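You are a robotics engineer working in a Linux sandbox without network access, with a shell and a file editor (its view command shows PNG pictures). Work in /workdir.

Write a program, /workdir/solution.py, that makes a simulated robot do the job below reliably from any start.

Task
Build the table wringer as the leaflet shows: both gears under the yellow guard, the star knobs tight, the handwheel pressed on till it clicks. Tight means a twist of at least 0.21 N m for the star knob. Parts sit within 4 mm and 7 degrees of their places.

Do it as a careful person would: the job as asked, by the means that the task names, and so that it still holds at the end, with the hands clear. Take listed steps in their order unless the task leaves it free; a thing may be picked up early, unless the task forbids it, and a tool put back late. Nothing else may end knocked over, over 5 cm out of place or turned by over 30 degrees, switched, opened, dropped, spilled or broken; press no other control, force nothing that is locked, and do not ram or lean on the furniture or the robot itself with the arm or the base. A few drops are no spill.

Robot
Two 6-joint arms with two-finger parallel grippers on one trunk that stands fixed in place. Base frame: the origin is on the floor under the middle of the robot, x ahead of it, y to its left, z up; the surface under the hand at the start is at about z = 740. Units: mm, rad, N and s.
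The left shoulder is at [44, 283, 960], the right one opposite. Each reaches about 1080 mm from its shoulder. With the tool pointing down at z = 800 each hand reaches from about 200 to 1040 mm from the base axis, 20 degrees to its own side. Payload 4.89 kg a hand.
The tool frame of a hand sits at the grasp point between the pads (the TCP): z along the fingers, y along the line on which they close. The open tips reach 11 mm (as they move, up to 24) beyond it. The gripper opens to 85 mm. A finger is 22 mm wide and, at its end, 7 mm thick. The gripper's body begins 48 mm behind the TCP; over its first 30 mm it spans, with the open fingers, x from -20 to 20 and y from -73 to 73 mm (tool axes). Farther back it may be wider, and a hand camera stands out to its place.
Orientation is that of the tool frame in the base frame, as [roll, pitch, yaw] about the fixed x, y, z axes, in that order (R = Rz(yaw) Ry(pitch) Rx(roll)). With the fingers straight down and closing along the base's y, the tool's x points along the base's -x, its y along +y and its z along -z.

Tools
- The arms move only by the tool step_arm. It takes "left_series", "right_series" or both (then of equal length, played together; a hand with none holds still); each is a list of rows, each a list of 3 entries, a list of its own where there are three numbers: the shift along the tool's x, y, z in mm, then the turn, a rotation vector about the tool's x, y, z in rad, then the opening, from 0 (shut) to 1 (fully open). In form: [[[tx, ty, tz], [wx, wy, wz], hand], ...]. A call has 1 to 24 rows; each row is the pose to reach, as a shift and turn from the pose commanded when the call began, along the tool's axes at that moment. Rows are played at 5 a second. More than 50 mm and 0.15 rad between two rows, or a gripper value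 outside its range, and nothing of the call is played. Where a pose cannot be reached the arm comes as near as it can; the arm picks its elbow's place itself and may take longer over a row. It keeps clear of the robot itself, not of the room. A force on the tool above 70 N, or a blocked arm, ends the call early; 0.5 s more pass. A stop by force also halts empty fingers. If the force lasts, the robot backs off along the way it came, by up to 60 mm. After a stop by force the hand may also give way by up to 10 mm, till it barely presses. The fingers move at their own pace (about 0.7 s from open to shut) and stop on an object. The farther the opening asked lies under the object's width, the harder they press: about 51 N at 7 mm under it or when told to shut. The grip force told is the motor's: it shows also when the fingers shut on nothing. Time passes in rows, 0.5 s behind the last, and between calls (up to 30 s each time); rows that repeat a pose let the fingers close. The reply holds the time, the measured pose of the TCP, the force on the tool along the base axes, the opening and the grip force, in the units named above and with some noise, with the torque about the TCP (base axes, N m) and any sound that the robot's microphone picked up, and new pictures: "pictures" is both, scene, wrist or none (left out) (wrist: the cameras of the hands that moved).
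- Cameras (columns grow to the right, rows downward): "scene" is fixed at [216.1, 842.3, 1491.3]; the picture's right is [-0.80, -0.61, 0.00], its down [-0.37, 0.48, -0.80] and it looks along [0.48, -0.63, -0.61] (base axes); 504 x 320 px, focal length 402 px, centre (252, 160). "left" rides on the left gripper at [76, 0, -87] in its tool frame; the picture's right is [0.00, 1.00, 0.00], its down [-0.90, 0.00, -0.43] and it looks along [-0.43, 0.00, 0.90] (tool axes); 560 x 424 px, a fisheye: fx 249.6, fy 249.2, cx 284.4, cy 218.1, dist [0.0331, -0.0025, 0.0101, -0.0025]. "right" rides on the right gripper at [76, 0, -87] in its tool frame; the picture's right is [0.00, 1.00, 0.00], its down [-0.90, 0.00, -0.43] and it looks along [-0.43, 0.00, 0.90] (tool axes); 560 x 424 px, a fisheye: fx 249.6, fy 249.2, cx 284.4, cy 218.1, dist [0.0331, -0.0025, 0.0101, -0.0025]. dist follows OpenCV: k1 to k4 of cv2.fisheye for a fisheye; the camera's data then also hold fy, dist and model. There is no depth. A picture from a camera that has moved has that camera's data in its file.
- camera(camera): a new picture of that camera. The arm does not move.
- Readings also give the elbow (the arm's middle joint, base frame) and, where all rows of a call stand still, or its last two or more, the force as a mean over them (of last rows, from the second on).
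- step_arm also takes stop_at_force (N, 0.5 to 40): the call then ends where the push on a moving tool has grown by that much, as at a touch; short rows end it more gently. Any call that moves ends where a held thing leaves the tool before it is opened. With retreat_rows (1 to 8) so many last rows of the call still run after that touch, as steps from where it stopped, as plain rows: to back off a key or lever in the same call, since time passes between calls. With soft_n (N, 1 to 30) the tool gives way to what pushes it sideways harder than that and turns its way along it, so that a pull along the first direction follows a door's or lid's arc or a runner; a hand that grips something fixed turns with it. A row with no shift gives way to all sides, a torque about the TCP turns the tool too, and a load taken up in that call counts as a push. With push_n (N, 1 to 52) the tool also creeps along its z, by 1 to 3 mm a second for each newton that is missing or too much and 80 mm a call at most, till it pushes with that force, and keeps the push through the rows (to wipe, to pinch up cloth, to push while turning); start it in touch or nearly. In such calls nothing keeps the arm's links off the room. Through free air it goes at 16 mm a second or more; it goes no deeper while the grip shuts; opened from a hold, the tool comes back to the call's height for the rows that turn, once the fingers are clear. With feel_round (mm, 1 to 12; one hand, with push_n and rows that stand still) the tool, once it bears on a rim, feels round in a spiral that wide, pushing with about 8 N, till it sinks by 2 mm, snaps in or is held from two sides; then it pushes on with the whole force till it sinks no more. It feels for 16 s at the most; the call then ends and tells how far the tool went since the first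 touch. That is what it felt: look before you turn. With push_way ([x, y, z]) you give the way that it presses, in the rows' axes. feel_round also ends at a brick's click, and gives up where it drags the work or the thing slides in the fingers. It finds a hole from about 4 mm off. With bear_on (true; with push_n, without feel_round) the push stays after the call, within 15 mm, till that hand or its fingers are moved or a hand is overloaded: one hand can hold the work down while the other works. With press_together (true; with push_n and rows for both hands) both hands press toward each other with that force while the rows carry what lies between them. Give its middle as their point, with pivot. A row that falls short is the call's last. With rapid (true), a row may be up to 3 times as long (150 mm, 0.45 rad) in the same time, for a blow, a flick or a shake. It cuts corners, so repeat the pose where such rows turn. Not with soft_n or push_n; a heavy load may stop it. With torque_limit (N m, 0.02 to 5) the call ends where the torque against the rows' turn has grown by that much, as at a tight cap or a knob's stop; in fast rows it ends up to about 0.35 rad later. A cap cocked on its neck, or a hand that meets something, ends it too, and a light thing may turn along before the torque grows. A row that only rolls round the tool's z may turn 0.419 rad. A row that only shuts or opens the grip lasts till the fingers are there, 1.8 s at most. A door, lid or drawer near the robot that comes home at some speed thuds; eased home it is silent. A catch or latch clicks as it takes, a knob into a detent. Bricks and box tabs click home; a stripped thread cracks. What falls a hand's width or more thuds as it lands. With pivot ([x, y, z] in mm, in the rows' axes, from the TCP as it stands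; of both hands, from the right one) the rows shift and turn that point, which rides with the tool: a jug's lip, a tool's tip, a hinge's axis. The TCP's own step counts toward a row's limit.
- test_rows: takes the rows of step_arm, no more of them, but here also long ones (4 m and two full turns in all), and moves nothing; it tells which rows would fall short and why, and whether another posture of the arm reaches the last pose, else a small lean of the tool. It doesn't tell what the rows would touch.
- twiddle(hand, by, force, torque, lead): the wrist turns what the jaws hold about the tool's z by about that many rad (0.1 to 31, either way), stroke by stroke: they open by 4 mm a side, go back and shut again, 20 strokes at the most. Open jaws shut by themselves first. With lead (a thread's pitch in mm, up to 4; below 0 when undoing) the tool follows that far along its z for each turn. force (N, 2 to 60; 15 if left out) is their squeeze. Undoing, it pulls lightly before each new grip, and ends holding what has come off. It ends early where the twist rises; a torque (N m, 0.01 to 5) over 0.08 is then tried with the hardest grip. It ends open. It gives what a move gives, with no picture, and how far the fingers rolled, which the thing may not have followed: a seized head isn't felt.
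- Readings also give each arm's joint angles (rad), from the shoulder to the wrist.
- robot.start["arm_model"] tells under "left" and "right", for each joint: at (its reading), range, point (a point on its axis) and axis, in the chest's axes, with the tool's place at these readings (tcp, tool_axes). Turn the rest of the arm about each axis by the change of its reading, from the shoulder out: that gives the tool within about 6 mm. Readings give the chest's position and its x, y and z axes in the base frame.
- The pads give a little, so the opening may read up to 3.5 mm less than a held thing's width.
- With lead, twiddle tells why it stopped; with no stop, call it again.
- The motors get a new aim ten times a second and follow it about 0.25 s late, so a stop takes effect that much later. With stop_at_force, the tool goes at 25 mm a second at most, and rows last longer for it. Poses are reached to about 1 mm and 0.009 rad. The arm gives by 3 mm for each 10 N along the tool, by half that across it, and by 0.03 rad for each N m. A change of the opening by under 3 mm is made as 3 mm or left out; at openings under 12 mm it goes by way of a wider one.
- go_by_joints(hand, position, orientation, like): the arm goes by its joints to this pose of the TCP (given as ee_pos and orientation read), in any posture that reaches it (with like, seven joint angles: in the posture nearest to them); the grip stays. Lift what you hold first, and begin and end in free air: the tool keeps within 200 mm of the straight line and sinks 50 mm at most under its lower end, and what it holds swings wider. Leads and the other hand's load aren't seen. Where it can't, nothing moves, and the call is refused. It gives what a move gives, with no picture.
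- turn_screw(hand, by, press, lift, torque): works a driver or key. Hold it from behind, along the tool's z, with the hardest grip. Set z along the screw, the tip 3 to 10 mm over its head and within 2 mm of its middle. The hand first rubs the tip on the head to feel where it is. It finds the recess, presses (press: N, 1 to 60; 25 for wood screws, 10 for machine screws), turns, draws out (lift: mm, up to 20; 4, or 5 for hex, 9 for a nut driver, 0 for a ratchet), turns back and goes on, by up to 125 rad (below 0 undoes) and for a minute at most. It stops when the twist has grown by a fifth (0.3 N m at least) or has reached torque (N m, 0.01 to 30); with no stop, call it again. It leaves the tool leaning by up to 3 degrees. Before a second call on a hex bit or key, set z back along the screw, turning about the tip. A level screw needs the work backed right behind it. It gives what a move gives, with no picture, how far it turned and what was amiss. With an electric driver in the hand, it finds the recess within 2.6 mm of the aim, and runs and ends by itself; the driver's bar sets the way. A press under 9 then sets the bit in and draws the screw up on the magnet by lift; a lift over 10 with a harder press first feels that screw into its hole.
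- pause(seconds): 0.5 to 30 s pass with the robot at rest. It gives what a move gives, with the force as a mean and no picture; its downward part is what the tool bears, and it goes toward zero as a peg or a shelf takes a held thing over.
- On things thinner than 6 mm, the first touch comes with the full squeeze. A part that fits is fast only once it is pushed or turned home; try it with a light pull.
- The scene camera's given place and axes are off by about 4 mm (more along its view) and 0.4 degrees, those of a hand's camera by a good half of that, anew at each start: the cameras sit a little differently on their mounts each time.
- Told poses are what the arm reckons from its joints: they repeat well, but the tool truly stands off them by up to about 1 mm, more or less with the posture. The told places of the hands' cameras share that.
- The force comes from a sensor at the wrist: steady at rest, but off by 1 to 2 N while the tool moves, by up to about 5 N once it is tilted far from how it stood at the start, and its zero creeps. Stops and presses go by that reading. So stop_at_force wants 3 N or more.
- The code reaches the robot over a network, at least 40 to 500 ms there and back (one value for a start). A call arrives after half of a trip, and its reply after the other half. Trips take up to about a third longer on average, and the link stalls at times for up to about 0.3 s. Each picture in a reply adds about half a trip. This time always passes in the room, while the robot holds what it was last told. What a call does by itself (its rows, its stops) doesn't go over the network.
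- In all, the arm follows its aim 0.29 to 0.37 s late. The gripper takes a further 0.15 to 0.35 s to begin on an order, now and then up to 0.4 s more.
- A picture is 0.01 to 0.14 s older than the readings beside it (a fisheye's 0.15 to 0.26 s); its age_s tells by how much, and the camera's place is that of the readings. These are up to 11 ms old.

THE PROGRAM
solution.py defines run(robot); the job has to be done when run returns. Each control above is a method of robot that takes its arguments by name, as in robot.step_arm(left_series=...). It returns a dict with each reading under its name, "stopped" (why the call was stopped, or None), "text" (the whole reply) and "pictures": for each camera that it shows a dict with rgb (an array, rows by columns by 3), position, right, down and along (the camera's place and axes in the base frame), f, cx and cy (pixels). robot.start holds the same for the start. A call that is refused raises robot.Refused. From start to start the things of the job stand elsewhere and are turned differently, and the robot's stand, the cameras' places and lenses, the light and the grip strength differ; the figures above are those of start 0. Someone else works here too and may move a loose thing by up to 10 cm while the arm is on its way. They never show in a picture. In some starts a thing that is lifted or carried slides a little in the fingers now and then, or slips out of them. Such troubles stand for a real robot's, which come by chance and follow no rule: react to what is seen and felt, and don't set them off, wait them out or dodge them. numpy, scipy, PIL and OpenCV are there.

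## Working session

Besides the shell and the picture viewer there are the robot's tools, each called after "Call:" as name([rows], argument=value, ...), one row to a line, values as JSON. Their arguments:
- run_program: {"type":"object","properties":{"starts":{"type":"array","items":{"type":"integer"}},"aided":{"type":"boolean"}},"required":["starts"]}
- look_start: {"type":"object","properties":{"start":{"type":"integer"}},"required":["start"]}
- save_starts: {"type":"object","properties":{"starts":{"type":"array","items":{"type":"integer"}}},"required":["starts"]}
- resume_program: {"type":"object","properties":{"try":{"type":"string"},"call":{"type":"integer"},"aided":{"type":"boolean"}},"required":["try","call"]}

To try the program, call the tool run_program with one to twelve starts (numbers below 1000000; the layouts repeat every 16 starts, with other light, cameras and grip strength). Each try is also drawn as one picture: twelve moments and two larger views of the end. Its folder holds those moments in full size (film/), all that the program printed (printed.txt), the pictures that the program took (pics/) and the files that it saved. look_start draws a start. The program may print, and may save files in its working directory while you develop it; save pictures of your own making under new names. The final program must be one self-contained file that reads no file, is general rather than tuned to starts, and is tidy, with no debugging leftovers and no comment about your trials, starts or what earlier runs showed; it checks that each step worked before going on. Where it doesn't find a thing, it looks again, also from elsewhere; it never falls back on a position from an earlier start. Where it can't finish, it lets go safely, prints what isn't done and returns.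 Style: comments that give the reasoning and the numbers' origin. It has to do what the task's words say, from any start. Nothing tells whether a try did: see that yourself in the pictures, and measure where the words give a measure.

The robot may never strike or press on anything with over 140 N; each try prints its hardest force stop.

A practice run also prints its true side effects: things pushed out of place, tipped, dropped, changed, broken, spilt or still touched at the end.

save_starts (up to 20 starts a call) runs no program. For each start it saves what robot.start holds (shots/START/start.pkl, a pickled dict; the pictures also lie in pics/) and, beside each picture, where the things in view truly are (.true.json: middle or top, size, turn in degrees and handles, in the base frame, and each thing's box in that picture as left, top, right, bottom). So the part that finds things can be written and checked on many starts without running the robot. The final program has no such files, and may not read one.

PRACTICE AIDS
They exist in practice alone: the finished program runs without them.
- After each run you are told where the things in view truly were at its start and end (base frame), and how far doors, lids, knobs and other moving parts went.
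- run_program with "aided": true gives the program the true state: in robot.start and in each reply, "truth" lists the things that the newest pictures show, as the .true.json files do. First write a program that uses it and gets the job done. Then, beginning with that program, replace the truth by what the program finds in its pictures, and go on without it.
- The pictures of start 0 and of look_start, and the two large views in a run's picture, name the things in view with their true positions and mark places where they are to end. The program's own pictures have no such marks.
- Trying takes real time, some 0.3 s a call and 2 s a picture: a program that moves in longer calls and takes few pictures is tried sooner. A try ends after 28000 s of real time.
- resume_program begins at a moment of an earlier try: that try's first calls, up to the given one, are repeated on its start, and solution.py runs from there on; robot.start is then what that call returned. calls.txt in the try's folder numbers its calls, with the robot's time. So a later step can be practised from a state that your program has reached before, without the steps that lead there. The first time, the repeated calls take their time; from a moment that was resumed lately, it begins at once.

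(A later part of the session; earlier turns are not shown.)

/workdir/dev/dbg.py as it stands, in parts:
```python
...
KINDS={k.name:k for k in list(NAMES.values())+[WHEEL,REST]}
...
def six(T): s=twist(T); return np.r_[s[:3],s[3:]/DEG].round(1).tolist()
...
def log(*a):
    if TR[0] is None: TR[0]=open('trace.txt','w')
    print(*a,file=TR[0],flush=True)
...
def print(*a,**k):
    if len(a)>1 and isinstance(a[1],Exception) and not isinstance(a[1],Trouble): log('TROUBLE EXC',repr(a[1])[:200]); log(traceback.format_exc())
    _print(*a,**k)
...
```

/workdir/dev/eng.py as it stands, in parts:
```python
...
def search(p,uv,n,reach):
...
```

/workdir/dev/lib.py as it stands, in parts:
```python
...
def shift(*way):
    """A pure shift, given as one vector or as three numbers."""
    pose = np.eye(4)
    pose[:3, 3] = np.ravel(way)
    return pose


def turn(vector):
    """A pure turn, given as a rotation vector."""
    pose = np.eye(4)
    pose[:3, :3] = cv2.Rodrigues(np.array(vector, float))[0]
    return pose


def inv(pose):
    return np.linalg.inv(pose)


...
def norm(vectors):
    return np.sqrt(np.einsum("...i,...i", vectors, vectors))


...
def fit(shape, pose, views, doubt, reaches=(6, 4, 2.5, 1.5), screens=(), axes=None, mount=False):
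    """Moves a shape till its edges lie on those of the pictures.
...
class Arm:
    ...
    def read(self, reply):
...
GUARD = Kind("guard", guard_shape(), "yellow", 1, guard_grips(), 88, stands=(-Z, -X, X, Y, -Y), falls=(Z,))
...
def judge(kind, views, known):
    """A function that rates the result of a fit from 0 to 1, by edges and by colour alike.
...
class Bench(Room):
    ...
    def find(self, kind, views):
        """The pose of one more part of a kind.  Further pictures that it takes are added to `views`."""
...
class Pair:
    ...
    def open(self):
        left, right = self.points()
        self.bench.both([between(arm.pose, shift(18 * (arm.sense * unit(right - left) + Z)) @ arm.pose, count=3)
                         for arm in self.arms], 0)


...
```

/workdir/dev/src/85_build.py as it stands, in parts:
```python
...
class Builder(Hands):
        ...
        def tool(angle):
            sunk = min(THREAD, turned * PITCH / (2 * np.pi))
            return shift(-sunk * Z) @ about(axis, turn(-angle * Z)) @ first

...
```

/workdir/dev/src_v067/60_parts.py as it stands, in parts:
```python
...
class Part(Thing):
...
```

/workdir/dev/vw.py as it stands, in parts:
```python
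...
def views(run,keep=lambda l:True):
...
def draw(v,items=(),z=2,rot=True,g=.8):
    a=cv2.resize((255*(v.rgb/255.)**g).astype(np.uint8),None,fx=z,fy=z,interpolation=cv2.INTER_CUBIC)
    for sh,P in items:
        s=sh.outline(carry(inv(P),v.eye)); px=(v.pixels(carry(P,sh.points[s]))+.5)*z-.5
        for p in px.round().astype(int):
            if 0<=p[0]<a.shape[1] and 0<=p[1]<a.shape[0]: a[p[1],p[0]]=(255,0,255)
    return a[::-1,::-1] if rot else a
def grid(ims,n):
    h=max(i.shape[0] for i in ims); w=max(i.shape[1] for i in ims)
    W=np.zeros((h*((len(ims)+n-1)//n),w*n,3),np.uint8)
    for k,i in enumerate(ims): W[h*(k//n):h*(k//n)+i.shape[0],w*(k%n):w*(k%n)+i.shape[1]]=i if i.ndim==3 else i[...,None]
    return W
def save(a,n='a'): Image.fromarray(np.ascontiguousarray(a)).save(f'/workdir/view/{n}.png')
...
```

View /workdir/view/a.png

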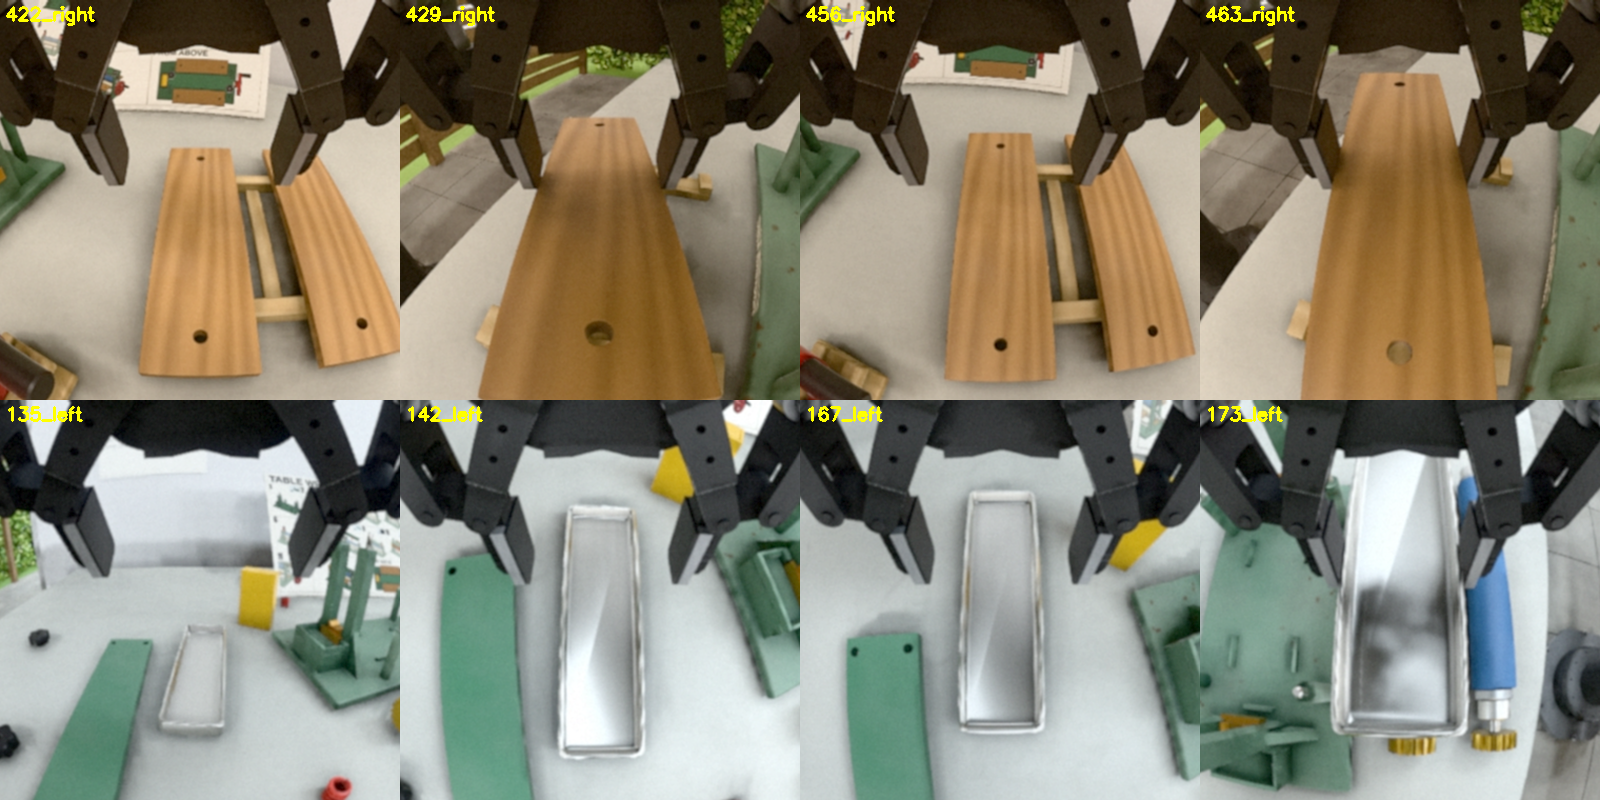

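Call:
run_program(starts=[135,142,147,130], aided=true)

```text
start 135: the program ran to its end; ended at 1237 s after 474 calls; force stops 0; side effects: none; picture: runs/069_start135/film.png
truly, at the start (base frame, mm): wringer frame middle [867.0, -55.0, 827.0], turned 87.0 degrees; drip pan middle [876.0, 312.0, 748.0], turned 5.0 degrees; bronze bearing block middle [636.0, 258.0, 750.0], turned -104.0 degrees; black pressure block middle [744.0, -562.0, 754.0], turned 48.0 degrees; red spring middle [673.0, 176.0, 750.0], turned 24.0 degrees; bronze bearing block middle [923.0, 514.0, 750.0], turned 169.0 degrees; black pressure block middle [619.0, -312.0, 754.0], turned 172.0 degrees; red spring middle [649.0, 433.0, 750.0], turned -147.0 degrees; cream roller middle [734.0, -8.0, 766.0], turned -2.0 degrees; blue roller middle [670.0, 8.0, 766.0], turned -2.0 degrees; feed board middle [905.0, -348.0, 756.0], turned -3.0 degrees; feed board middle [901.0, -438.0, 756.0], turned -3.0 degrees; yellow gear guard middle [989.0, 229.0, 784.0], turned -128.0 degrees; top bar middle [851.0, 409.0, 746.0], turned -2.0 degrees; star knob middle [759.0, 543.0, 749.0], turned -58.0 degrees; star knob middle [809.0, 237.0, 749.0], turned -84.0 degrees
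truly, at the end (base frame, mm): wringer frame middle [857.0, 10.0, 827.0], turned 88.0 degrees; drip pan middle [858.0, 24.0, 762.0], turned 88.0 degrees; black pressure block middle [854.0, -90.0, 863.0], turned 88.0 degrees; red spring middle [853.0, -90.0, 878.0], turned -4.0 degrees; bronze bearing block middle [862.0, 140.0, 786.0], turned 88.0 degrees; black pressure block middle [861.0, 140.0, 863.0], turned -92.0 degrees; red spring middle [861.0, 140.0, 879.0], turned -165.0 degrees; cream roller middle [857.0, 27.0, 804.0], turned -2.0 degrees; blue roller middle [858.0, 13.0, 840.0], turned -2.0 degrees; feed board middle [921.0, 22.0, 818.0], turned 88.0 degrees; feed board middle [794.0, 27.0, 818.0], turned 88.0 degrees; yellow gear guard middle [853.0, -117.0, 822.0], turned 88.0 degrees; top bar middle [858.0, 25.0, 896.0], turned -92.0 degrees; star knob middle [832.0, -89.0, 911.0], turned -66.0 degrees; star knob middle [883.0, 139.0, 911.0], turned -50.0 degrees; red handwheel middle [863.0, 186.0, 804.0], turned -2.0 degrees
jobs done 19 of 19

start 142: the program ran to its end; ended at 1738 s after 639 calls; force stops 0; side effects: none; picture: runs/069_start142/film.png
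truly, at the start (base frame, mm): wringer frame middle [868.0, -65.0, 827.0], turned 98.0 degrees; drip pan middle [841.0, 530.0, 748.0], turned -11.0 degrees; bronze bearing block middle [901.0, 293.0, 750.0], turned 32.0 degrees; black pressure block middle [669.0, -490.0, 754.0], turned -62.0 degrees; red spring middle [662.0, 228.0, 750.0], turned 61.0 degrees; bronze bearing block middle [804.0, 166.0, 750.0], turned 148.0 degrees; black pressure block middle [654.0, -382.0, 754.0], turned -110.0 degrees; red spring middle [625.0, 352.0, 750.0], turned 174.0 degrees; cream roller middle [716.0, 0.0, 766.0], turned -4.0 degrees; blue roller middle [653.0, 18.0, 766.0], turned -4.0 degrees; feed board middle [896.0, -308.0, 756.0], turned 21.0 degrees; feed board middle [928.0, -391.0, 756.0], turned 21.0 degrees; yellow gear guard middle [887.0, 214.0, 784.0], turned 41.0 degrees; top bar middle [838.0, 421.0, 746.0], turned -1.0 degrees; star knob middle [817.0, 251.0, 749.0], turned 174.0 degrees; star knob middle [706.0, 231.0, 749.0], turned -94.0 degrees
truly, at the end (base frame, mm): wringer frame middle [842.0, -40.0, 827.0], turned 91.0 degrees; drip pan middle [842.0, -25.0, 762.0], turned 91.0 degrees; bronze bearing block middle [841.0, 90.0, 786.0], turned 91.0 degrees; black pressure block middle [844.0, -140.0, 863.0], turned -89.0 degrees; red spring middle [843.0, -140.0, 879.0], turned 33.0 degrees; black pressure block middle [841.0, 90.0, 863.0], turned 91.0 degrees; cream roller middle [841.0, -23.0, 804.0], turned -179.0 degrees; blue roller middle [842.0, -36.0, 840.0], turned 1.0 degrees; feed board middle [778.0, -25.0, 818.0], turned 91.0 degrees; feed board middle [904.0, -23.0, 818.0], turned 91.0 degrees; yellow gear guard middle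 [843.0, -166.0, 822.0], turned 91.0 degrees; top bar middle [841.0, -25.0, 896.0], turned -89.0 degrees; star knob middle [861.0, 91.0, 911.0], turned -151.0 degrees; star knob middle [822.0, -140.0, 911.0], turned -74.0 degrees; red handwheel middle [839.0, 136.0, 804.0], turned 1.0 degrees; wheel stand middle [679.0, -281.0, 752.0], turned -75.0 degrees
Trouble: the bronze block slipped out of the hand
Trouble: the star knob slipped out of the hand
jobs done 19 of 19

start 147: the program ran to its end; ended at 1054 s after 489 calls; force stops 0; side effects: none; picture: runs/069_start147/film.png
truly, at the start (base frame, mm): wringer frame middle [923.0, 6.0, 827.0], turned -107.0 degrees; drip pan middle [1007.0, 275.0, 748.0], turned 177.0 degrees; bronze bearing block middle [654.0, 156.0, 750.0], turned 164.0 degrees; black pressure block middle [958.0, -235.0, 754.0], turned -141.0 degrees; red spring middle [709.0, 498.0, 750.0], turned 7.0 degrees; bronze bearing block middle [653.0, 348.0, 750.0], turned -42.0 degrees; black pressure block middle [635.0, -379.0, 754.0], turned 153.0 degrees; red spring middle [716.0, 262.0, 750.0], turned -119.0 degrees; cream roller middle [726.0, -39.0, 766.0], turned -1.0 degrees; blue roller middle [662.0, -24.0, 766.0], turned -1.0 degrees; feed board middle [773.0, -364.0, 756.0], turned 27.0 degrees; feed board middle [814.0, -445.0, 756.0], turned 27.0 degrees; yellow gear guard middle [860.0, 215.0, 784.0], turned -137.0 degrees; top bar middle [908.0, 399.0, 746.0], turned 2.0 degrees; star knob middle [725.0, 435.0, 749.0], turned -20.0 degrees; star knob middle [855.0, 543.0, 749.0], turned 5.0 degrees
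truly, at the end (base frame, mm): wringer frame middle [851.0, 15.0, 827.0], turned -91.0 degrees; drip pan middle [850.0, 1.0, 762.0], turned 89.0 degrees; black pressure block middle [847.0, -115.0, 863.0], turned -91.0 degrees; bronze bearing block middle [853.0, 115.0, 786.0], turned -92.0 degrees; black pressure block middle [853.0, 115.0, 863.0], turned 89.0 degrees; red spring middle [847.0, -116.0, 878.0], turned -151.0 degrees; cream roller middle [851.0, -2.0, 804.0], turned -1.0 degrees; blue roller middle [850.0, 11.0, 840.0], turned -1.0 degrees; feed board middle [913.0, -2.0, 818.0], turned 89.0 degrees; feed board middle [787.0, 1.0, 818.0], turned 89.0 degrees; yellow gear guard middle [854.0, 141.0, 822.0], turned -91.0 degrees; top bar middle [850.0, 0.0, 896.0], turned -91.0 degrees; star knob middle [826.0, -115.0, 911.0], turned -16.0 degrees; star knob middle [875.0, 114.0, 911.0], turned -8.0 degrees; red handwheel middle [847.0, -161.0, 804.0], turned -1.0 degrees; board rest middle [793.0, -405.0, 746.0], turned -63.0 degrees
jobs done 19 of 19

start 130: the program ran to its end; ended at 1395 s after 601 calls; force stops 0; side effects: none; picture: runs/069_start130/film.png
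truly, at the start (base frame, mm): wringer frame middle [860.0, -75.0, 827.0], turned 85.0 degrees; drip pan middle [969.0, 273.0, 748.0], turned 159.0 degrees; bronze bearing block middle [775.0, 238.0, 750.0], turned 34.0 degrees; black pressure block middle [810.0, -477.0, 754.0], turned -162.0 degrees; red spring middle [648.0, 188.0, 750.0], turned -172.0 degrees; bronze bearing block middle [1042.0, 161.0, 750.0], turned -121.0 degrees; black pressure block middle [749.0, -344.0, 754.0], turned -146.0 degrees; red spring middle [725.0, 234.0, 750.0], turned -38.0 degrees; cream roller middle [717.0, -6.0, 766.0], turned 5.0 degrees; blue roller middle [652.0, 1.0, 766.0], turned 5.0 degrees; feed board middle [896.0, -314.0, 756.0], turned -3.0 degrees; feed board middle [892.0, -404.0, 756.0], turned -3.0 degrees; yellow gear guard middle [712.0, 309.0, 784.0], turned 24.0 degrees; top bar middle [935.0, 474.0, 746.0], turned 0.0 degrees; star knob middle [800.0, 310.0, 749.0], turned 77.0 degrees; star knob middle [655.0, 384.0, 749.0], turned -43.0 degrees
truly, at the end (base frame, mm): wringer frame middle [840.0, 36.0, 827.0], turned 89.0 degrees; drip pan middle [840.0, 50.0, 762.0], turned -91.0 degrees; bronze bearing block middle [843.0, 166.0, 786.0], turned 89.0 degrees; black pressure block middle [838.0, -63.0, 863.0], turned -91.0 degrees; red spring middle [839.0, -63.0, 878.0], turned 158.0 degrees; black pressure block middle [842.0, 166.0, 863.0], turned 89.0 degrees; cream roller middle [841.0, 53.0, 804.0], turned -1.0 degrees; blue roller middle [839.0, 40.0, 840.0], turned -1.0 degrees; feed board middle [777.0, 53.0, 818.0], turned 89.0 degrees; feed board middle [902.0, 50.0, 818.0], turned 89.0 degrees; yellow gear guard middle [837.0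, -90.0, 822.0], turned 88.0 degrees; top bar middle [840.0, 51.0, 896.0], turned -91.0 degrees; star knob middle [816.0, -63.0, 911.0], turned 82.0 degrees; star knob middle [864.0, 166.0, 911.0], turned -37.0 degrees; red handwheel middle [845.0, 212.0, 804.0], turned -1.0 degrees; wheel stand middle [682.0, -217.0, 752.0], turned -94.0 degrees
Trouble: the guard has turned in the fingers
Trouble: the top bar slipped out of the hand
jobs done 19 of 19
```

```bash
cd /workdir/dev; python fin.py 069; for s in 135 142 147 130; do echo == $s; grep -E "LOAD moved|TROUBLE|SLIDE.*False|feel_round|SOUGHT|SITS.*False" -B1 ../runs/069_start$s/trace.txt | grep -E "LOAD|TROUBLE|SLIDE|feel_round|SOUGHT|sight_load|SITS" | cut -c1-170; done; grep -A75 "JOB 11" ../runs/069_start130/trace.txt | grep -v "sight_frame\|travel" | cut -c1-230
```

```text
bronze block  n=4 med [-0.  0.  0.  0.] maxdev 1.2@30 [0.  1.2 0. ] tilts [0, 0, 0, 0] yaw 1
bronze block  n=4 med [ 0.  -0.6  0.   0. ] maxdev 0.3@42 [-0.   0.3  0. ] tilts [0, 0, 0, 0] yaw 1
drip pan      n=4 med [-1.  -0.4  0.   0. ] maxdev 0.6@30 [-0.   0.6  0. ] tilts [0, 0, 0, 0] yaw 0
cream roller  n=4 med [-0.5  0.4 -1.  90. ] maxdev 1.1@30 [ 0.  -1.1  0. ] tilts [90, 90, 90, 90] yaw 0
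blue roller   n=4 med [ 0.5 -0.9 -1.  90. ] maxdev 2.0@30 [-0.  2.  0.] tilts [90, 90, 90, 90] yaw 0
black block   n=4 med [ 0.5  0.  -0.2  1. ] maxdev 1.5@42 [-1.5 -0.3  0. ] tilts [0, 0, 2, 4] yaw 0
black block   n=4 med [ 0.  -0.5 -0.2  1. ] maxdev 1.2@47 [ 0.  -1.2  0. ] tilts [0, 0, 2, 3] yaw 0
spring        n=4 med [ 0.5 -0.1  0.2  1. ] maxdev 1.7@42 [-1.5  0.9  0. ] tilts [0, 0, 2, 4] yaw 32
spring        n=4 med [0.  0.1 0.2 1. ] maxdev 2.1@47 [ 1.  -1.8  0. ] tilts [0, 0, 2, 3] yaw 30
guard         n=4 med [-0.5  0.8 -0.5  0. ] maxdev 1.4@35 [-0.5 -1.2 -0. ] tilts [0, 0, 0, 0] yaw 1
top bar       n=4 med [ 0.  -0.1  0.   0. ] maxdev 1.3@42 [-1.   0.9  0. ] tilts [0, 0, 0, 0] yaw 0
star knob     n=4 med [ 0.4  0.6 -0.3  0. ] maxdev 1.1@42 [-1.  -0.3  0. ] tilts [0, 0, 0, 0] yaw 26
star knob     n=4 med [ 0.1 -0.2 -0.3  0. ] maxdev 1.2@47 [ 0.3 -1.1  0. ] tilts [0, 0, 0, 0] yaw 42
feed board    n=4 med [-0.   0.1  0.   0. ] maxdev 1.2@30 [0.1 1.2 0. ] tilts [0, 0, 0, 0] yaw 0
feed board    n=4 med [0.5 0.4 0.  0. ] maxdev 1.2@47 [ 0.4 -1.1  0. ] tilts [0, 0, 0, 0] yaw 0
== 135
  175 t=451.1 push<slide_in l2 push_n=10 feel_round=4 p=[858.2, 140.8, 883.9] f=[-1.1, 1.8, 0.3] o=24.4 g=50.3 m=[-0.15, -0.23, -0.03] STOP=stopped in row 2 (left hand): 
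 FIT sight_load feed board [416] 0.90 d=[-0.2, -0.2, -4.0, -0.0, 0.6, -0.1]
 LOAD moved [-0.2, -0.2, -4.0, -0.0, 0.6, -0.1]
== 142
TROUBLE the bronze block slipped out of the hand
 SOUGHT bronze block mid [851.5 -39.5 763.8] up [ 0.  0. -1.] tilt 180 | 
 SOUGHT bronze block mid [ 719.7 -364.1  752. ] up [ 1. -0. -0.] tilt 90 | err [-0.3 -0.1 -0. ] tilt 90
 SOUGHT bronze block mid [ 728.6 -365.3  750. ] up [0. 0. 1.] tilt 0 | err [ 0.6  0.7 -0. ] tilt 0
  314 t=860.2 push<slide_in r2 push_n=10 feel_round=4 p=[843.6, -167.8, 864.3] f=[0.3, -0.4, 0.6] o=52.0 g=57.6 m=[0.06, 0.08, 0.04] STOP=stopped in row 2 (right hand): i
TROUBLE the star knob slipped out of the hand
 SOUGHT star knob mid [695.9 149.4 749.4] up [-0. -0. -1.] tilt 180 | err [-0.1  0.4  0.4] tilt 180
 SOUGHT star knob mid [663.1 139.5 755.9] up [-0.99 -0.12 -0.05] tilt 93 | err [ 0.1  0.5 -0.1] tilt 90
 SOUGHT star knob mid [669.9 145.7 749.3] up [0. 0. 1.] tilt 0 | err [-0.1  0.7  0.3] tilt 0
 FIT sight_load feed board [543] 0.94 d=[-0.4, -0.0, -5.1, 0.0, 0.1, -0.1]
 LOAD moved [-0.4, -0.0, -5.1, 0.0, 0.1, -0.1]
 FIT sight_load feed board [580] 0.94 d=[-0.0, 0.1, -3.9, 0.0, -0.1, -0.0]
 LOAD moved [-0.0, 0.1, -3.9, 0.0, -0.1, -0.0]
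== 147
  248 t=519.4 push<slide_in l2 push_n=10 feel_round=4 p=[854.4, 147.1, 864.4] f=[-0.4, 0.3, 1.3] o=52.0 g=44.6 m=[0.0, -0.03, 0.04] STOP=stopped in row 2 (left hand): it 
== 130
  227 t=509.8 push<slide_in r2 push_n=10 feel_round=4 p=[822.9, -104.5, 919.3] f=[-1.1, 0.6, 1.4] o=52.0 g=41.7 m=[-0.17, -0.03, -0.13] STOP=stopped in row 2 (right hand)
  229 t=526.1 push<slide_in r2 push_n=10 feel_round=4 p=[826.3, -113.2, 841.8] f=[-0.5, 1.4, 0.8] o=52.0 g=42.2 m=[-0.26, 0.01, -0.14] STOP=stopped in row 2 (right hand):
 SLIDE guard False [-12.8, -6.0, 104.7, -7.9, -3.5, -6.5]
TROUBLE the guard has turned in the fingers
 SOUGHT guard mid [ 799.1 -216.2  752. ] up [ 1. -0. -0.] tilt 90 | err [-0.9 -0.2  0. ] tilt 90
 SOUGHT guard mid [ 676.1 -324.6  784.5] up [ 0. -0.  1.] tilt 0 | err [0.1 0.4 0.5] tilt 0
  295 t=693.4 push<slide_in r2 push_n=10 feel_round=4 p=[836.6, -93.1, 864.4] f=[-0.1, 0.6, 1.6] o=52.0 g=41.7 m=[-0.12, -0.03, -0.01] STOP=stopped in row 2 (right hand):
TROUBLE the top bar slipped out of the hand
 SOUGHT top bar mid [935.3 439.3 746. ] up [-0. -0.  1.] tilt 0 | err [-0.7 -0.7 -0. ] tilt 0
JOB 11 guard call 213 t 468.6 cpu 63
 MOVE guard right cost 1.6 from [712.0, 309.7, 740.0, 0.0, -0.0, 24.5] to [831.6, -88.6, 778.0, 0.0, 0.0, 87.7] leans 30 30 skew 0
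 FIT grasp guard [217] 0.90 d=[-1.1, 0.1, -0.3, -0.0, -0.0, 0.2]
  218 t=480.5 grasp<grasp r2 p=[693.6, 301.1, 847.0] f=[0.7, 0.4, 0.9] o=63.6 g=0.1
  219 t=482.5 grasp<grasp r2 stop_at_force=10 p=[704.0, 306.9, 825.6] f=[0.1, 0.3, 0.8] o=63.6 g=0.1
  220 t=484.2 grip<grasp r1 p=[703.9, 306.9, 825.7] f=[0.1, 0.7, 0.9] o=52.0 g=41.4
  221 t=485.5 take<fetch r2 p=[704.4, 306.5, 865.4] f=[0.5, 0.5, -0.3] o=52.0 g=40.9
 FIT sight_load guard [223] 0.30 d=[-1.1, -0.0, 1.8, 0.0, 0.7, -0.0]
 FIT measure frame [223] 0.69 d=[-0.1, -1.2, -0.1, -0.0, -0.0, 0.2]
  224 t=492.9 slide_in<enter r1 p=[828.8, -97.7, 973.0] f=[-25.1, -6.2, 23.8] o=52.0 g=42.3 m=[-0.14, 1.37, 0.63]
  225 t=494.1 slide_in<enter r1 p=[830.8, -99.1, 971.6] f=[-36.5, -12.0, 42.0] o=53.2 g=47.3 m=[-0.19, 1.64, 0.79]
  226 t=495.9 slide_in<enter r12 stop_at_force=10 p=[831.0, -97.1, 953.2] f=[-6.6, 2.0, -1.2] o=52.0 g=41.8 m=[-0.35, 0.27, 0.09] STOP=stopped in row 3 (right hand): the force on the tool changed by as much as was asked; the comma
  227 t=509.8 push<slide_in r2 push_n=10 feel_round=4 p=[822.9, -104.5, 919.3] f=[-1.1, 0.6, 1.4] o=52.0 g=41.7 m=[-0.17, -0.03, -0.13] STOP=stopped in row 2 (right hand): it sank and bears again, or is held from two sides; the co
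  228 t=511.2 slide_in<enter r6 stop_at_force=10 p=[823.2, -104.9, 919.0] f=[-1.3, 1.1, 1.8] o=52.0 g=41.8 m=[-0.26, 0.08, -0.03] STOP=stopped in row 2 (right hand): the force on the tool changed by as much as was asked; the comma
  229 t=526.1 push<slide_in r2 push_n=10 feel_round=4 p=[826.3, -113.2, 841.8] f=[-0.5, 1.4, 0.8] o=52.0 g=42.2 m=[-0.26, 0.01, -0.14] STOP=stopped in row 2 (right hand): it sank and bears again, or is held from two sides; the com
  230 t=529.6 slide_in<enter r13 p=[825.7, -112.9, 965.2] f=[-0.1, 1.2, -0.7] o=52.0 g=42.1 m=[-0.12, -0.02, -0.15]
 SLIDE guard False [-12.8, -6.0, 104.7, -7.9, -3.5, -6.5]
 FIT has_turned guard [231] 0.11 d=[0.2, -0.0, 0.0, -0.0, -0.2, 0.0]
 FIT has_turned guard [231] 0.00 d=[-0.0, 0.0, 0.0, 0.0, 0.0, -0.0]
 FIT has_turned guard [231] 0.00 d=[-0.1, 0.0, 0.0, 0.0, 0.0, 0.0]
 FIT has_turned guard [231] 0.36 d=[-15.3, -0.1, 0.7, -0.0, 9.7, 0.0]
 FIT has_turned guard [231] 0.33 d=[-6.7, -0.1, 0.1, -0.0, 3.6, 0.0]
 FIT has_turned guard [231] 0.30 d=[1.8, 0.0, 0.6, -0.0, -2.2, 0.0]
 FIT has_turned guard [231] 0.39 d=[-3.4, -0.1, -0.8, -0.0, 2.8, 0.0]
 FIT has_turned guard [231] 0.39 d=[4.5, -0.2, -0.0, -0.0, -2.6, 0.0]
 FIT has_turned guard [231] 0.15 d=[0.3, 0.2, -0.5, 0.0, 0.1, -0.0]
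 FIT has_turned guard [231] 0.13 d=[1.6, 0.0, 0.2, 0.0, -0.9, -0.0]
 FIT has_turned guard [231] 0.12 d=[1.4, 0.1, 0.1, 0.0, -0.9, -0.0]
 FIT has_turned guard [231] 0.11 d=[7.1, 0.1, 2.0, 0.0, -4.5, -0.0]
 FIT has_turned guard [231] 0.12 d=[-2.7, -0.0, -0.9, -0.0, 1.7, 0.0]
 FIT has_turned guard [231] 0.08 d=[1.0, -0.0, -0.1, -0.0, -0.5, 0.0]
 FIT has_turned guard [231] 0.12 d=[1.9, -0.0, 0.4, -0.0, -1.2, 0.0]
 FIT has_turned guard [231] 0.09 d=[-0.1, 0.0, 0.4, 0.0, 0.1, -0.0]
 FIT has_turned guard [231] 0.12 d=[-1.4, 0.1, 1.1, 0.0, 0.8, -0.0]
 FIT has_turned guard [231] 0.10 d=[-3.2, 0.1, 0.2, 0.0, 2.0, -0.0]
  232 t=531.9 enter<insert r3 p=[826.2, -113.0, 1005.5] f=[-0.2, 1.7, -0.6] o=52.0 g=41.4
TROUBLE the guard has turned in the fingers
  234 t=537.0 lower<put_away r2 stop_at_force=10 p=[827.5, -171.0, 838.4] f=[-0.5, 0.3, 0.5] o=52.0 g=41.6
  235 t=538.7 lower<put_away r4 stop_at_force=5 p=[827.8, -171.0, 822.7] f=[0.2, 0.2, 0.1] o=52.0 g=41.2
  236 t=540.3 grip<let_go r1 p=[827.8, -170.9, 822.7] f=[0.3, 0.3, 0.5] o=64.0 g=0.0
  237 t=542.0 let_go<free_hands r4 p=[830.6, -168.8, 887.5] f=[-0.4, 0.2, -0.2] o=64.0 g=0.1
 REST [-0.6, 0.6, 0.0, 0.0, 0.0, 0.1]
 FREEFIT guard 49 guesses [249, 252, 255] 0.78 at [ 799. -216.  752.] up [ 1. -0. -0.] 11s
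 SOUGHT guard mid [ 799.1 -216.2  752. ] up [ 1. -0. -0.] tilt 90 | err [-0.9 -0.2  0. ] tilt 90
 MOVE guard right cost 6.4 from [833.8, -188.3, 752.0, 30.4, -86.2, 30.4] to [676.3, -322.7, 740.0, 0.0, 0.0, -60.0] leans 0 90 skew 0
 FIT grasp guard [257] 0.73 d=[-0.3, -0.2, -1.1, 0.2, 0.0, 0.0]
  258 t=600.8 grasp<grasp r3 p=[776.3, -235.1, 788.6] f=[0.1, 0.8, 0.9] o=63.2 g=0.1
  259 t=602.7 grasp<grasp r2 stop_at_force=10 p=[776.1, -234.9, 763.3] f=[0.0, 0.7, 1.1] o=63.2 g=0.1
  260 t=604.5 grip<grasp r1 p=[776.1, -234.9, 763.5] f=[0.5, 0.5, 0.8] o=52.0 g=41.5
  261 t=605.8 take<shuffle r2 p=[775.9, -234.9, 803.1] f=[0.4, 0.5, -0.6] o=52.0 g=41.4
 FIT sight_load guard [263] 0.83 d=[-2.1, 0.5, -1.0, 0.1, 0.8, -0.1]
  264 t=615.5 lower<set_down r2 stop_at_force=10 p=[682.5, -334.2, 828.0] f=[-2.1, 1.5, 0.0] o=52.0 g=41.5
  265 t=617.4 lower<set_down r4 stop_at_force=5 p=[681.8, -333.8, 815.1] f=[-1.9, 2.6, 1.3] o=52.0 g=41.4 STOP=stopped in row 4 (right hand): the force on the tool changed by as much as was asked; the commanded pose now lies on th
  266 t=619.0 grip<let_go r1 p=[681.8, -333.8, 815.1] f=[-1.8, 2.5, 0.5] o=64.8 g=0.0
  267 t=620.7 let_go<set_down r4 p=[714.3, -390.5, 815.9] f=[-2.4, 2.1, -0.7] o=64.8 g=0.2
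```

```bash
cd /workdir/dev; grep -n "^ABSENT\|ABSENT *,\|ABSENT" src/*.py | head; sed -n '/JOB 11/,+9p' ../runs/069_start130/trace.txt | cut -c1-200; python - <<'E'
from vw import *
V=views('069_start130',lambda l:l['call'] in(217,223,231))
save(grid([draw(v,[(GUARD.shape,P) for n,P in v.log['things'] if n=='guard'],3)[150:1100,450:1200] for v in V],3))
E
python - <<'E'
import glob,re,collections,numpy as np
D=collections.defaultdict(list)
for f in sorted(glob.glob('/workdir/runs/0[3-9]*/trace.txt')):
    t=open(f).read()
    for m in re.finditer(r' FIT sight_load ([a-z ]+) \[(\d+)\] (\S+).*\n( LOAD.*\n)?',t):
        nxt=t[m.end():]; nxt=nxt[:nxt.find('FIT sight_load')]; sl=re.search(r'SLIDE [a-z ]+ (True|False)|TROUBLE.*',nxt)
        D[m[1]].append((float(m[3]),f.split('/')[-2],m[2],bool(m[4]),sl[0] if sl else ''))
for k in D:
    print(k,len(D[k]),np.percentile([d[0] for d in D[k]],[5,25,50]).round(2))
    for d in sorted(D[k]):
        if d[0]<0.42 and not d[3]: print('    ',d)
E
```

```text
src/75_bench.py:7:SURE, LIKELY, PRESENT, ABSENT = 0.55, 0.45, 0.3, 0.18
src/75_bench.py:249:        if found < ABSENT:
src/85_build.py:286:        return (found > max(ABSENT, fits[1][1] - 0.1, fits[2][1] - 0.1)
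JOB 11 guard call 213 t 468.6 cpu 63
  214 t=472.4 travel<park l12 p=[519.8, 499.7, 1039.2] f=[-0.3, -0.2, -0.2] o=29.6 g=0.2
 MOVE guard right cost 1.6 from [712.0, 309.7, 740.0, 0.0, -0.0, 24.5] to [831.6, -88.6, 778.0, 0.0, 0.0, 87.7] leans 30 30 skew 0
  215 t=477.4 travel<grasp r20 p=[731.7, 188.5, 916.7] f=[0.4, 0.2, 0.1] o=63.6 g=0.1
  216 t=478.9 travel<grasp r3 p=[676.6, 293.2, 882.1] f=[1.0, 0.5, -0.4] o=63.6 g=0.1
 FIT grasp guard [217] 0.90 d=[-1.1, 0.1, -0.3, -0.0, -0.0, 0.2]
  218 t=480.5 grasp<grasp r2 p=[693.6, 301.1, 847.0] f=[0.7, 0.4, 0.9] o=63.6 g=0.1
  219 t=482.5 grasp<grasp r2 stop_at_force=10 p=[704.0, 306.9, 825.6] f=[0.1, 0.3, 0.8] o=63.6 g=0.1
  220 t=484.2 grip<grasp r1 p=[703.9, 306.9, 825.7] f=[0.1, 0.7, 0.9] o=52.0 g=41.4
  221 t=485.5 take<fetch r2 p=[704.4, 306.5, 865.4] f=[0.5, 0.5, -0.3] o=52.0 g=40.9
bronze block 207 [0.57 0.68 0.75]
     (0.22, '042_start95', '116', False, '')
     (0.25, '069_start142', '140', False, '')
drip pan 73 [0.42 0.56 0.61]
     (0.41, '041_start88', '134', False, 'SLIDE drip pan True')
cream roller 66 [0.54 0.75 0.8 ]
     (0.16, '035_start61', '134', False, 'TROUBLE the cream roller does not sit in the hand as it should')
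blue roller 52 [0.8  0.86 0.88]
black block 112 [0.47 0.54 0.57]
spring 129 [0.39 0.51 0.58]
     (0.32, '030_start37', '104', False, '')
     (0.32, '042_start99', '241', False, 'SLIDE spring True')
     (0.36, '041_start88', '245', False, 'SLIDE spring True')
     (0.38, '041_start87', '181', False, 'SLIDE spring True')
     (0.39, '030_start38', '204', False, 'SLIDE spring True')
     (0.39, '030_start39', '231', False, 'SLIDE spring False')
     (0.41, '030_start35', '201', False, 'SLIDE spring True')
     (0.41, '030_start38', '189', False, 'SLIDE spring True')
     (0.41, '032_start53', '367', False, 'SLIDE spring False')
guard 76 [0.58 0.74 0.86]
     (0.3, '069_start130', '223', False, 'SLIDE guard False')
top bar 47 [0.53 0.88 0.93]
star knob 112 [0.47 0.6  0.66]
     (0.26, '030_start38', '252', False, 'TROUBLE the star knob does not sit in the hand as it should')
     (0.4, '035_start60', '256', False, 'SLIDE star knob True')
feed board 93 [0.83 0.88 0.93]
handwheel 43 [0.66 0.93 0.97]
```

View /workdir/view/a.png

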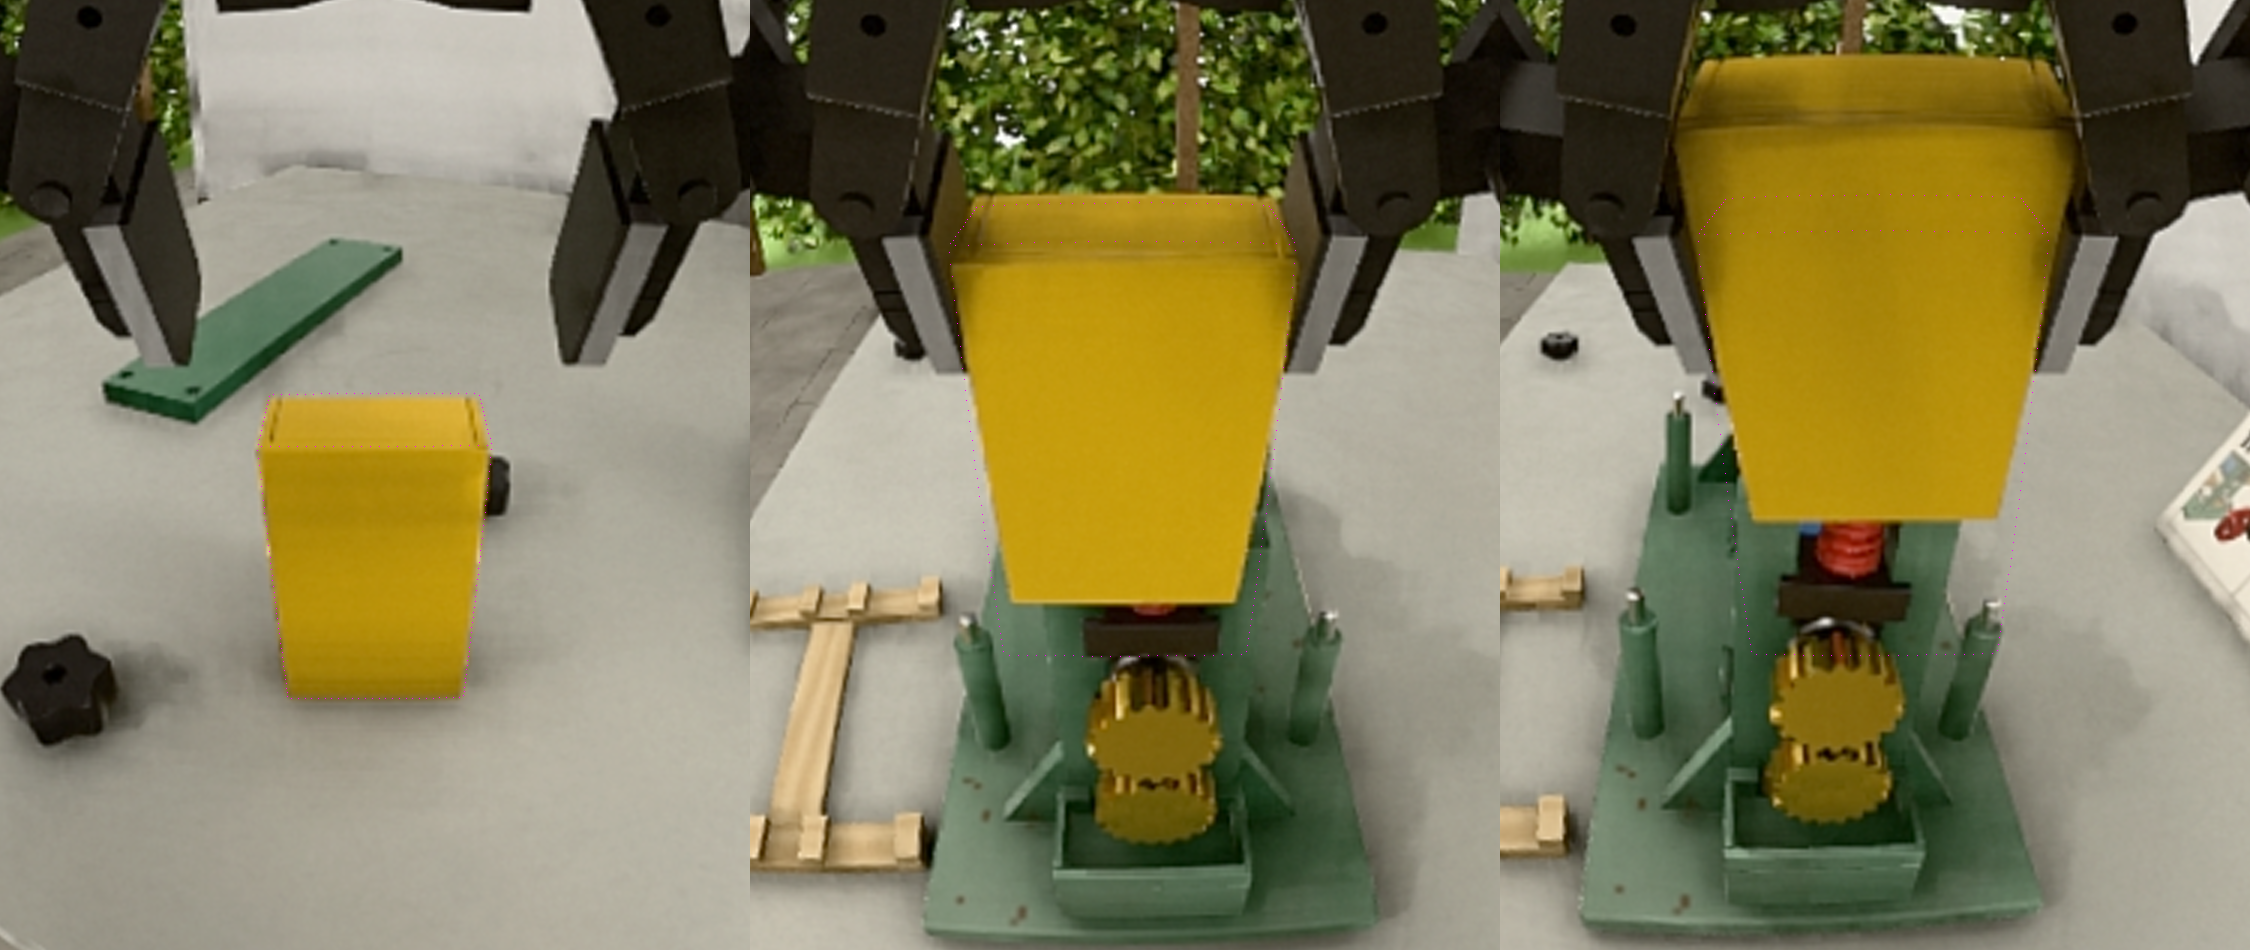

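```bash
cd /workdir/dev; grep " 222 t=" ../runs/069_start130/trace.txt | cut -c1-200; python - <<'E'
from vw import *
for run,call in ('069_start130',223),('069_start142',140),('042_start95',116):
  v=views(run,lambda l:l['call']==call)[0]; kind=KINDS[v.log['load']]
  P=v.tool@v.log['in_hand']; known=[Part(KINDS[n],Q) for n,Q in v.log['things'] if norm(Q[:3,3]-P[:3,3])>5]
  merit=judge(kind,[v],known); pads=v.tool@shift(12*Z); step=0.12
  fits=[fit(kind.shape,pads@turn(a*Y)@inv(pads)@P,[v],[2,0.3,2,0.003,step/2,0.005],(8,6,4,3,2,1.5),axes=pads) for a in np.r_[0,-1:1:step]]
  print(run,kind.name,round(merit(fits[0]),2))
  for r in sorted(fits,key=merit)[-3:]: print('  ',round(r[1],2),round(merit(r),2),six(inv(P)@r[0]))
E
grep -A8 "FIT sight_load bronze block \[140\]" ../runs/069_start142/trace.txt | cut -c1-200; grep -A8 "FIT sight_load bronze block \[116\]" ../runs/042_start95/trace.txt | cut -c1-200; grep -A22 "def put_away" src/80_handling.py; grep -A10 "^def guard_grips" src/60_parts.py; sed -n 1,15p src/85_build.py; grep -A40 "def route" src/70_room.py; grep -A22 "def travel" src/70_room.py
```

```text
  222 t=491.0 travel<bring_over r16 p=[826.8, -98.0, 972.3] f=[-11.4, -0.1, 12.0] o=52.0 g=41.3
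069_start130 guard 0.44
   0.96 0.94 [16.5, -0.0, 1.8, 0.1, -12.1, -0.0]
   0.95 0.94 [16.5, -0.0, 1.7, 0.1, -12.0, -0.0]
   0.96 0.95 [16.6, -0.0, 1.6, 0.1, -11.8, -0.0]
069_start142 bronze block 0.33
   0.25 0.34 [0.3, -0.2, 0.1, 0.0, -1.5, 0.0]
   0.28 0.36 [4.0, -0.3, -1.7, 0.0, -13.6, 0.0]
   0.29 0.38 [1.9, -0.1, -1.4, 0.0, -7.3, 0.0]
042_start95 bronze block 0.33
   0.18 0.34 [-0.2, -0.0, -0.2, 0.0, -1.7, 0.0]
   0.2 0.36 [3.6, -0.1, -1.8, 0.0, -14.0, 0.0]
   0.19 0.36 [2.7, -0.1, -1.6, 0.0, -10.2, 0.0]
 FIT sight_load bronze block [140] 0.25 d=[-0.1, -0.2, 0.1, 0.0, 0.0, 0.0]
  141 t=433.2 lower<set_down r2 stop_at_force=10 p=[740.6, -382.3, 778.3] f=[-1.8, 0.4, 0.8] o=36.1 g=57.4
  142 t=435.3 lower<set_down r4 stop_at_force=5 p=[740.7, -382.3, 766.5] f=[-1.8, 0.1, 1.2] o=36.1 g=57.2 STOP=stopped in row 4 (right hand): the force on the tool changed by as much as was asked; the
  143 t=437.0 grip<let_go r1 p=[740.7, -382.3, 766.5] f=[-2.0, 0.3, 1.5] o=48.3 g=0.1
  144 t=439.0 let_go<set_down r4 p=[764.9, -423.8, 809.8] f=[-2.5, -0.3, 0.3] o=48.3 g=0.0
  145 t=443.1 travel<views_from r12 p=[781.0, -364.0, 896.7] f=[-2.1, 0.1, 0.3] o=85.1 g=0.2
  147 t=446.8 travel<views_from r5 p=[689.2, -364.2, 898.0] f=[2.9, 0.1, -0.7] o=85.1 g=0.0
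  149 t=451.0 travel<views_from r11 p=[708.2, -327.2, 899.2] f=[1.4, -0.1, -1.3] o=85.1 g=0.1
 FREEFIT bronze block 25 guesses [146, 148, 150] 0.80 at [ 729. -365.  750.] up [0. 0. 1.] 7s
 FIT sight_load bronze block [116] 0.22 d=[0.3, -0.0, -0.0, 0.0, -0.0, 0.0]
  117 t=307.5 lower<set_down r2 p=[897.6, -210.7, 778.3] f=[1.8, 1.9, 2.3] o=36.0 g=40.4
  118 t=309.1 lower<set_down r4 stop_at_force=5 p=[897.7, -210.4, 767.2] f=[2.3, 2.1, 2.7] o=36.0 g=40.7 STOP=stopped in row 4 (right hand): the force on the tool changed by as much as was asked; the 
  119 t=310.4 grip<let_go r1 p=[897.7, -210.4, 767.2] f=[2.0, 2.1, 3.1] o=47.6 g=0.1
  120 t=311.9 let_go<set_down r4 p=[897.0, -258.7, 810.7] f=[1.8, 2.9, 2.1] o=47.6 g=0.1
  121 t=316.5 travel<views_from r17 p=[909.5, -189.1, 904.5] f=[-0.6, 0.2, -0.5] o=85.2 g=0.0
  123 t=319.5 travel<views_from r8 p=[765.4, -188.9, 904.7] f=[-3.4, -1.9, 0.7] o=85.2 g=0.1
  125 t=322.6 travel<views_from r10 p=[852.7, -267.5, 875.2] f=[-0.6, 0.5, 2.3] o=85.2 g=0.1
 FREEFIT bronze block 25 guesses [122, 124, 126] 0.73 at [ 895. -190.  750.] up [-0. -0.  1.] 9s
    def put_away(self, arm):
        """Sets down a held part: where it was taken from or laid out, else where there is room."""
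        part = arm.load
        spots, prices = self.free_spots(part, part.kind.lies[0])
        _, goal = self.access(arm, part, Grip(inv(arm.in_hand), arm.opening),
                              np.vstack([[part.taken_from, part.laid_out], spots]), np.r_[0, 1, 2 + prices], UP)
        over = None if goal is None else shift(LIFT * Z) @ goal @ inv(arm.in_hand)
        if over is not None and self.route(arm, over) is not None:
            self.travel(arm, over)
            self.lower(arm, goal)
        else:  # down onto whatever is under it
            arm.line(shift((TABLE - 4 - part.shape.underside(part.pose)) * Z) @ arm.pose, 10, stop_at_force=5)

    def free_hands(self):
        """Puts away whatever is still held, and gets both arms out of the way."""
        for arm in sorted(self.arms, key=lambda arm: arm.load is None):
            part = arm.load
            if part and arm.holds():
                self.put_away(arm)
                part.hints.insert(0, part.pose)
            elif part:  # it fell from about here
                part.hints.insert(0, shift((TABLE - part.shape.underside(part.pose)) * Z) @ part.pose)
            if part:
def guard_grips():
    return (grips(Y, (-2, 0, 77), 52, 55) + spare_grips(Y, (0, 0, 75), 52) + spare_grips(Y, (0, 0, 14), 52)
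            + [grip for y in (-17, 17) for grip in grips(X, (0, y, 75), 24, 55, cost=1, fits=False)
               + spare_grips(X, (0, y, 75), 24)])


def knob_grips():
    """The less the hand leans, the truer it feels the twist."""
    middle = (0, 0, 12.5)
    return ([grip for lean in range(-30, 31, 10)
             for grip in grips(Y, middle, KNOB_WIDTH, 4, [lean], abs(lean) / 20)]


# ---------------------------------------------------------------- the job

# A part that is lowered into the frame: its seat there, from how high over that it comes, from
# how far in front it comes to that height, and how far it may slide down its slot by itself.
Step = collections.namedtuple("Step", "kind seat rise door drops", defaults=(0, (0,)))
STEPS = ([Step(BRONZE, shift(s * POST_X, 0, SILL), 148, drops=(0, 3, 20, 35, 50, 66)) for s in BOTH]
         + [Step(PAN, shift(0, 0, BASE_TOP), 90, 120),  # in over the legs, between the posts
            Step(CREAM, shift(0, 0, 65), 135), Step(BLUE, shift(0, 0, 101), 100)]
         + [Step(BLACK, shift(s * POST_X, 0, 109), 75, drops=(0, 3, 5)) for s in BOTH]
         + [Step(SPRING, shift(s * POST_X, 0, 129), 55) for s in BOTH]
         + [Step(GUARD, shift(-141, 0, 38), 105),
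            Step(BAR, shift(0, 0, POST_TOP), 40, 70)])  # from in front, since it hides the studs
KNOB_STEPS = [Step(KNOB, shift(s * POST_X, -s * STUD_Y, 162), 30) for s in BOTH]
    def route(self, arm, goal):
        """Tool poses along a free way to the goal, or None.

        The joints move evenly, so the wrist never winds up.  Where something is in the way,
        the hand first backs off along its fingers or straight up, or the arm lifts from the
        shoulder, which raises the hand without turning it.
        """
        tools = np.array([arm.pose, goal])
        ends = np.array([arm.joints(arm.pose, checked=False), arm.joints(goal)])
        opening = max(arm.opening, arm.asked)
        if np.isnan(ends).any():
            return None
        end_gaps = self.gaps(arm, ends, opening, loaded=True)
        lever = np.array([900, 900, 650, 350, 300, 120])  # mm of travel for a radian of each joint

        def through(corners):
            return np.vstack([corners[0]] + [np.linspace(a, b, int(np.ceil(norm((b - a) * lever) / 15)) + 1)[1:]
                                             for a, b in zip(corners, corners[1:])])

        def free(corners, share):
            joints = through(corners)
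            away = norm(arm.skeleton(joints)[0][:, None, :3, 3] - tools[:, :3, 3])
            # Near its ends the way may be as narrow as they are.
            need = np.minimum(ROOMY, (end_gaps - 2 + 0.25 * np.maximum(0, away - 70)).min(1))
            return np.all(self.gaps(arm, joints, opening, loaded=True) >= np.minimum(need, share * need))

        def taut(joints, share):
            kept = [0]
            while kept[-1] < len(joints) - 1:
                kept.append(next((i for i in range(len(joints) - 1, kept[-1], -2)
                                  if free(joints[[kept[-1], i]], share)), kept[-1] + 1))
            return through(joints[kept])

        @functools.cache
        def outlet(end, share, back, up, lift):
            backed = arm.joints(shift(up * Z) @ tools[end] @ shift(-back * Z)) if back or up else ends[end]
            corners = [ends[end], backed, backed - lift / 900 * np.array([0, 1, 0, 1, 0, 0])]
            return corners if not np.isnan(backed).any() and free(corners, share) else None

        detours = [(back, up, lift) for back, up in ((0, 0), (60, 0), (0, 70), (120, 0), (0, 140))
                   for lift in (0, 45, 90, 150, 230, 340)]
    def travel(self, arm, goal):
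        way = self.route(arm, goal)
        if way is None:
            raise Trouble(f"no free way for the {arm.side} arm")
        if not arm.play(way):
            raise Trouble(f"the {arm.side} arm was stopped on its way: {arm.stopped}")

    def both(self, ways, opening, **options):
        for arm in self.arms:
            arm.asked = opening
        return play_together(self.arms, ways, **options)

    def park(self, arm):
        """High up at its own side an arm is out of the other's way."""
        goal = shift(520, -arm.sense * 500, TABLE + 300) @ DOWN
        if norm(arm.pose[:3, 3] - goal[:3, 3]) > 30:
            self.travel(arm, goal)

    def crowding(self, arm, tool, grip, way, ignore):
        """Cost of gripping or letting go at a pose: loaded along a way from it, empty behind it."""
        loaded, empty = arm.joints(way @ tool), arm.joints(np.linspace(tool, arm.behind(tool), 5))
        if not np.all(np.vstack([loaded, empty])[:, 2] > 0.2):  # a nearly straight elbow, or NaN
            return np.inf
```

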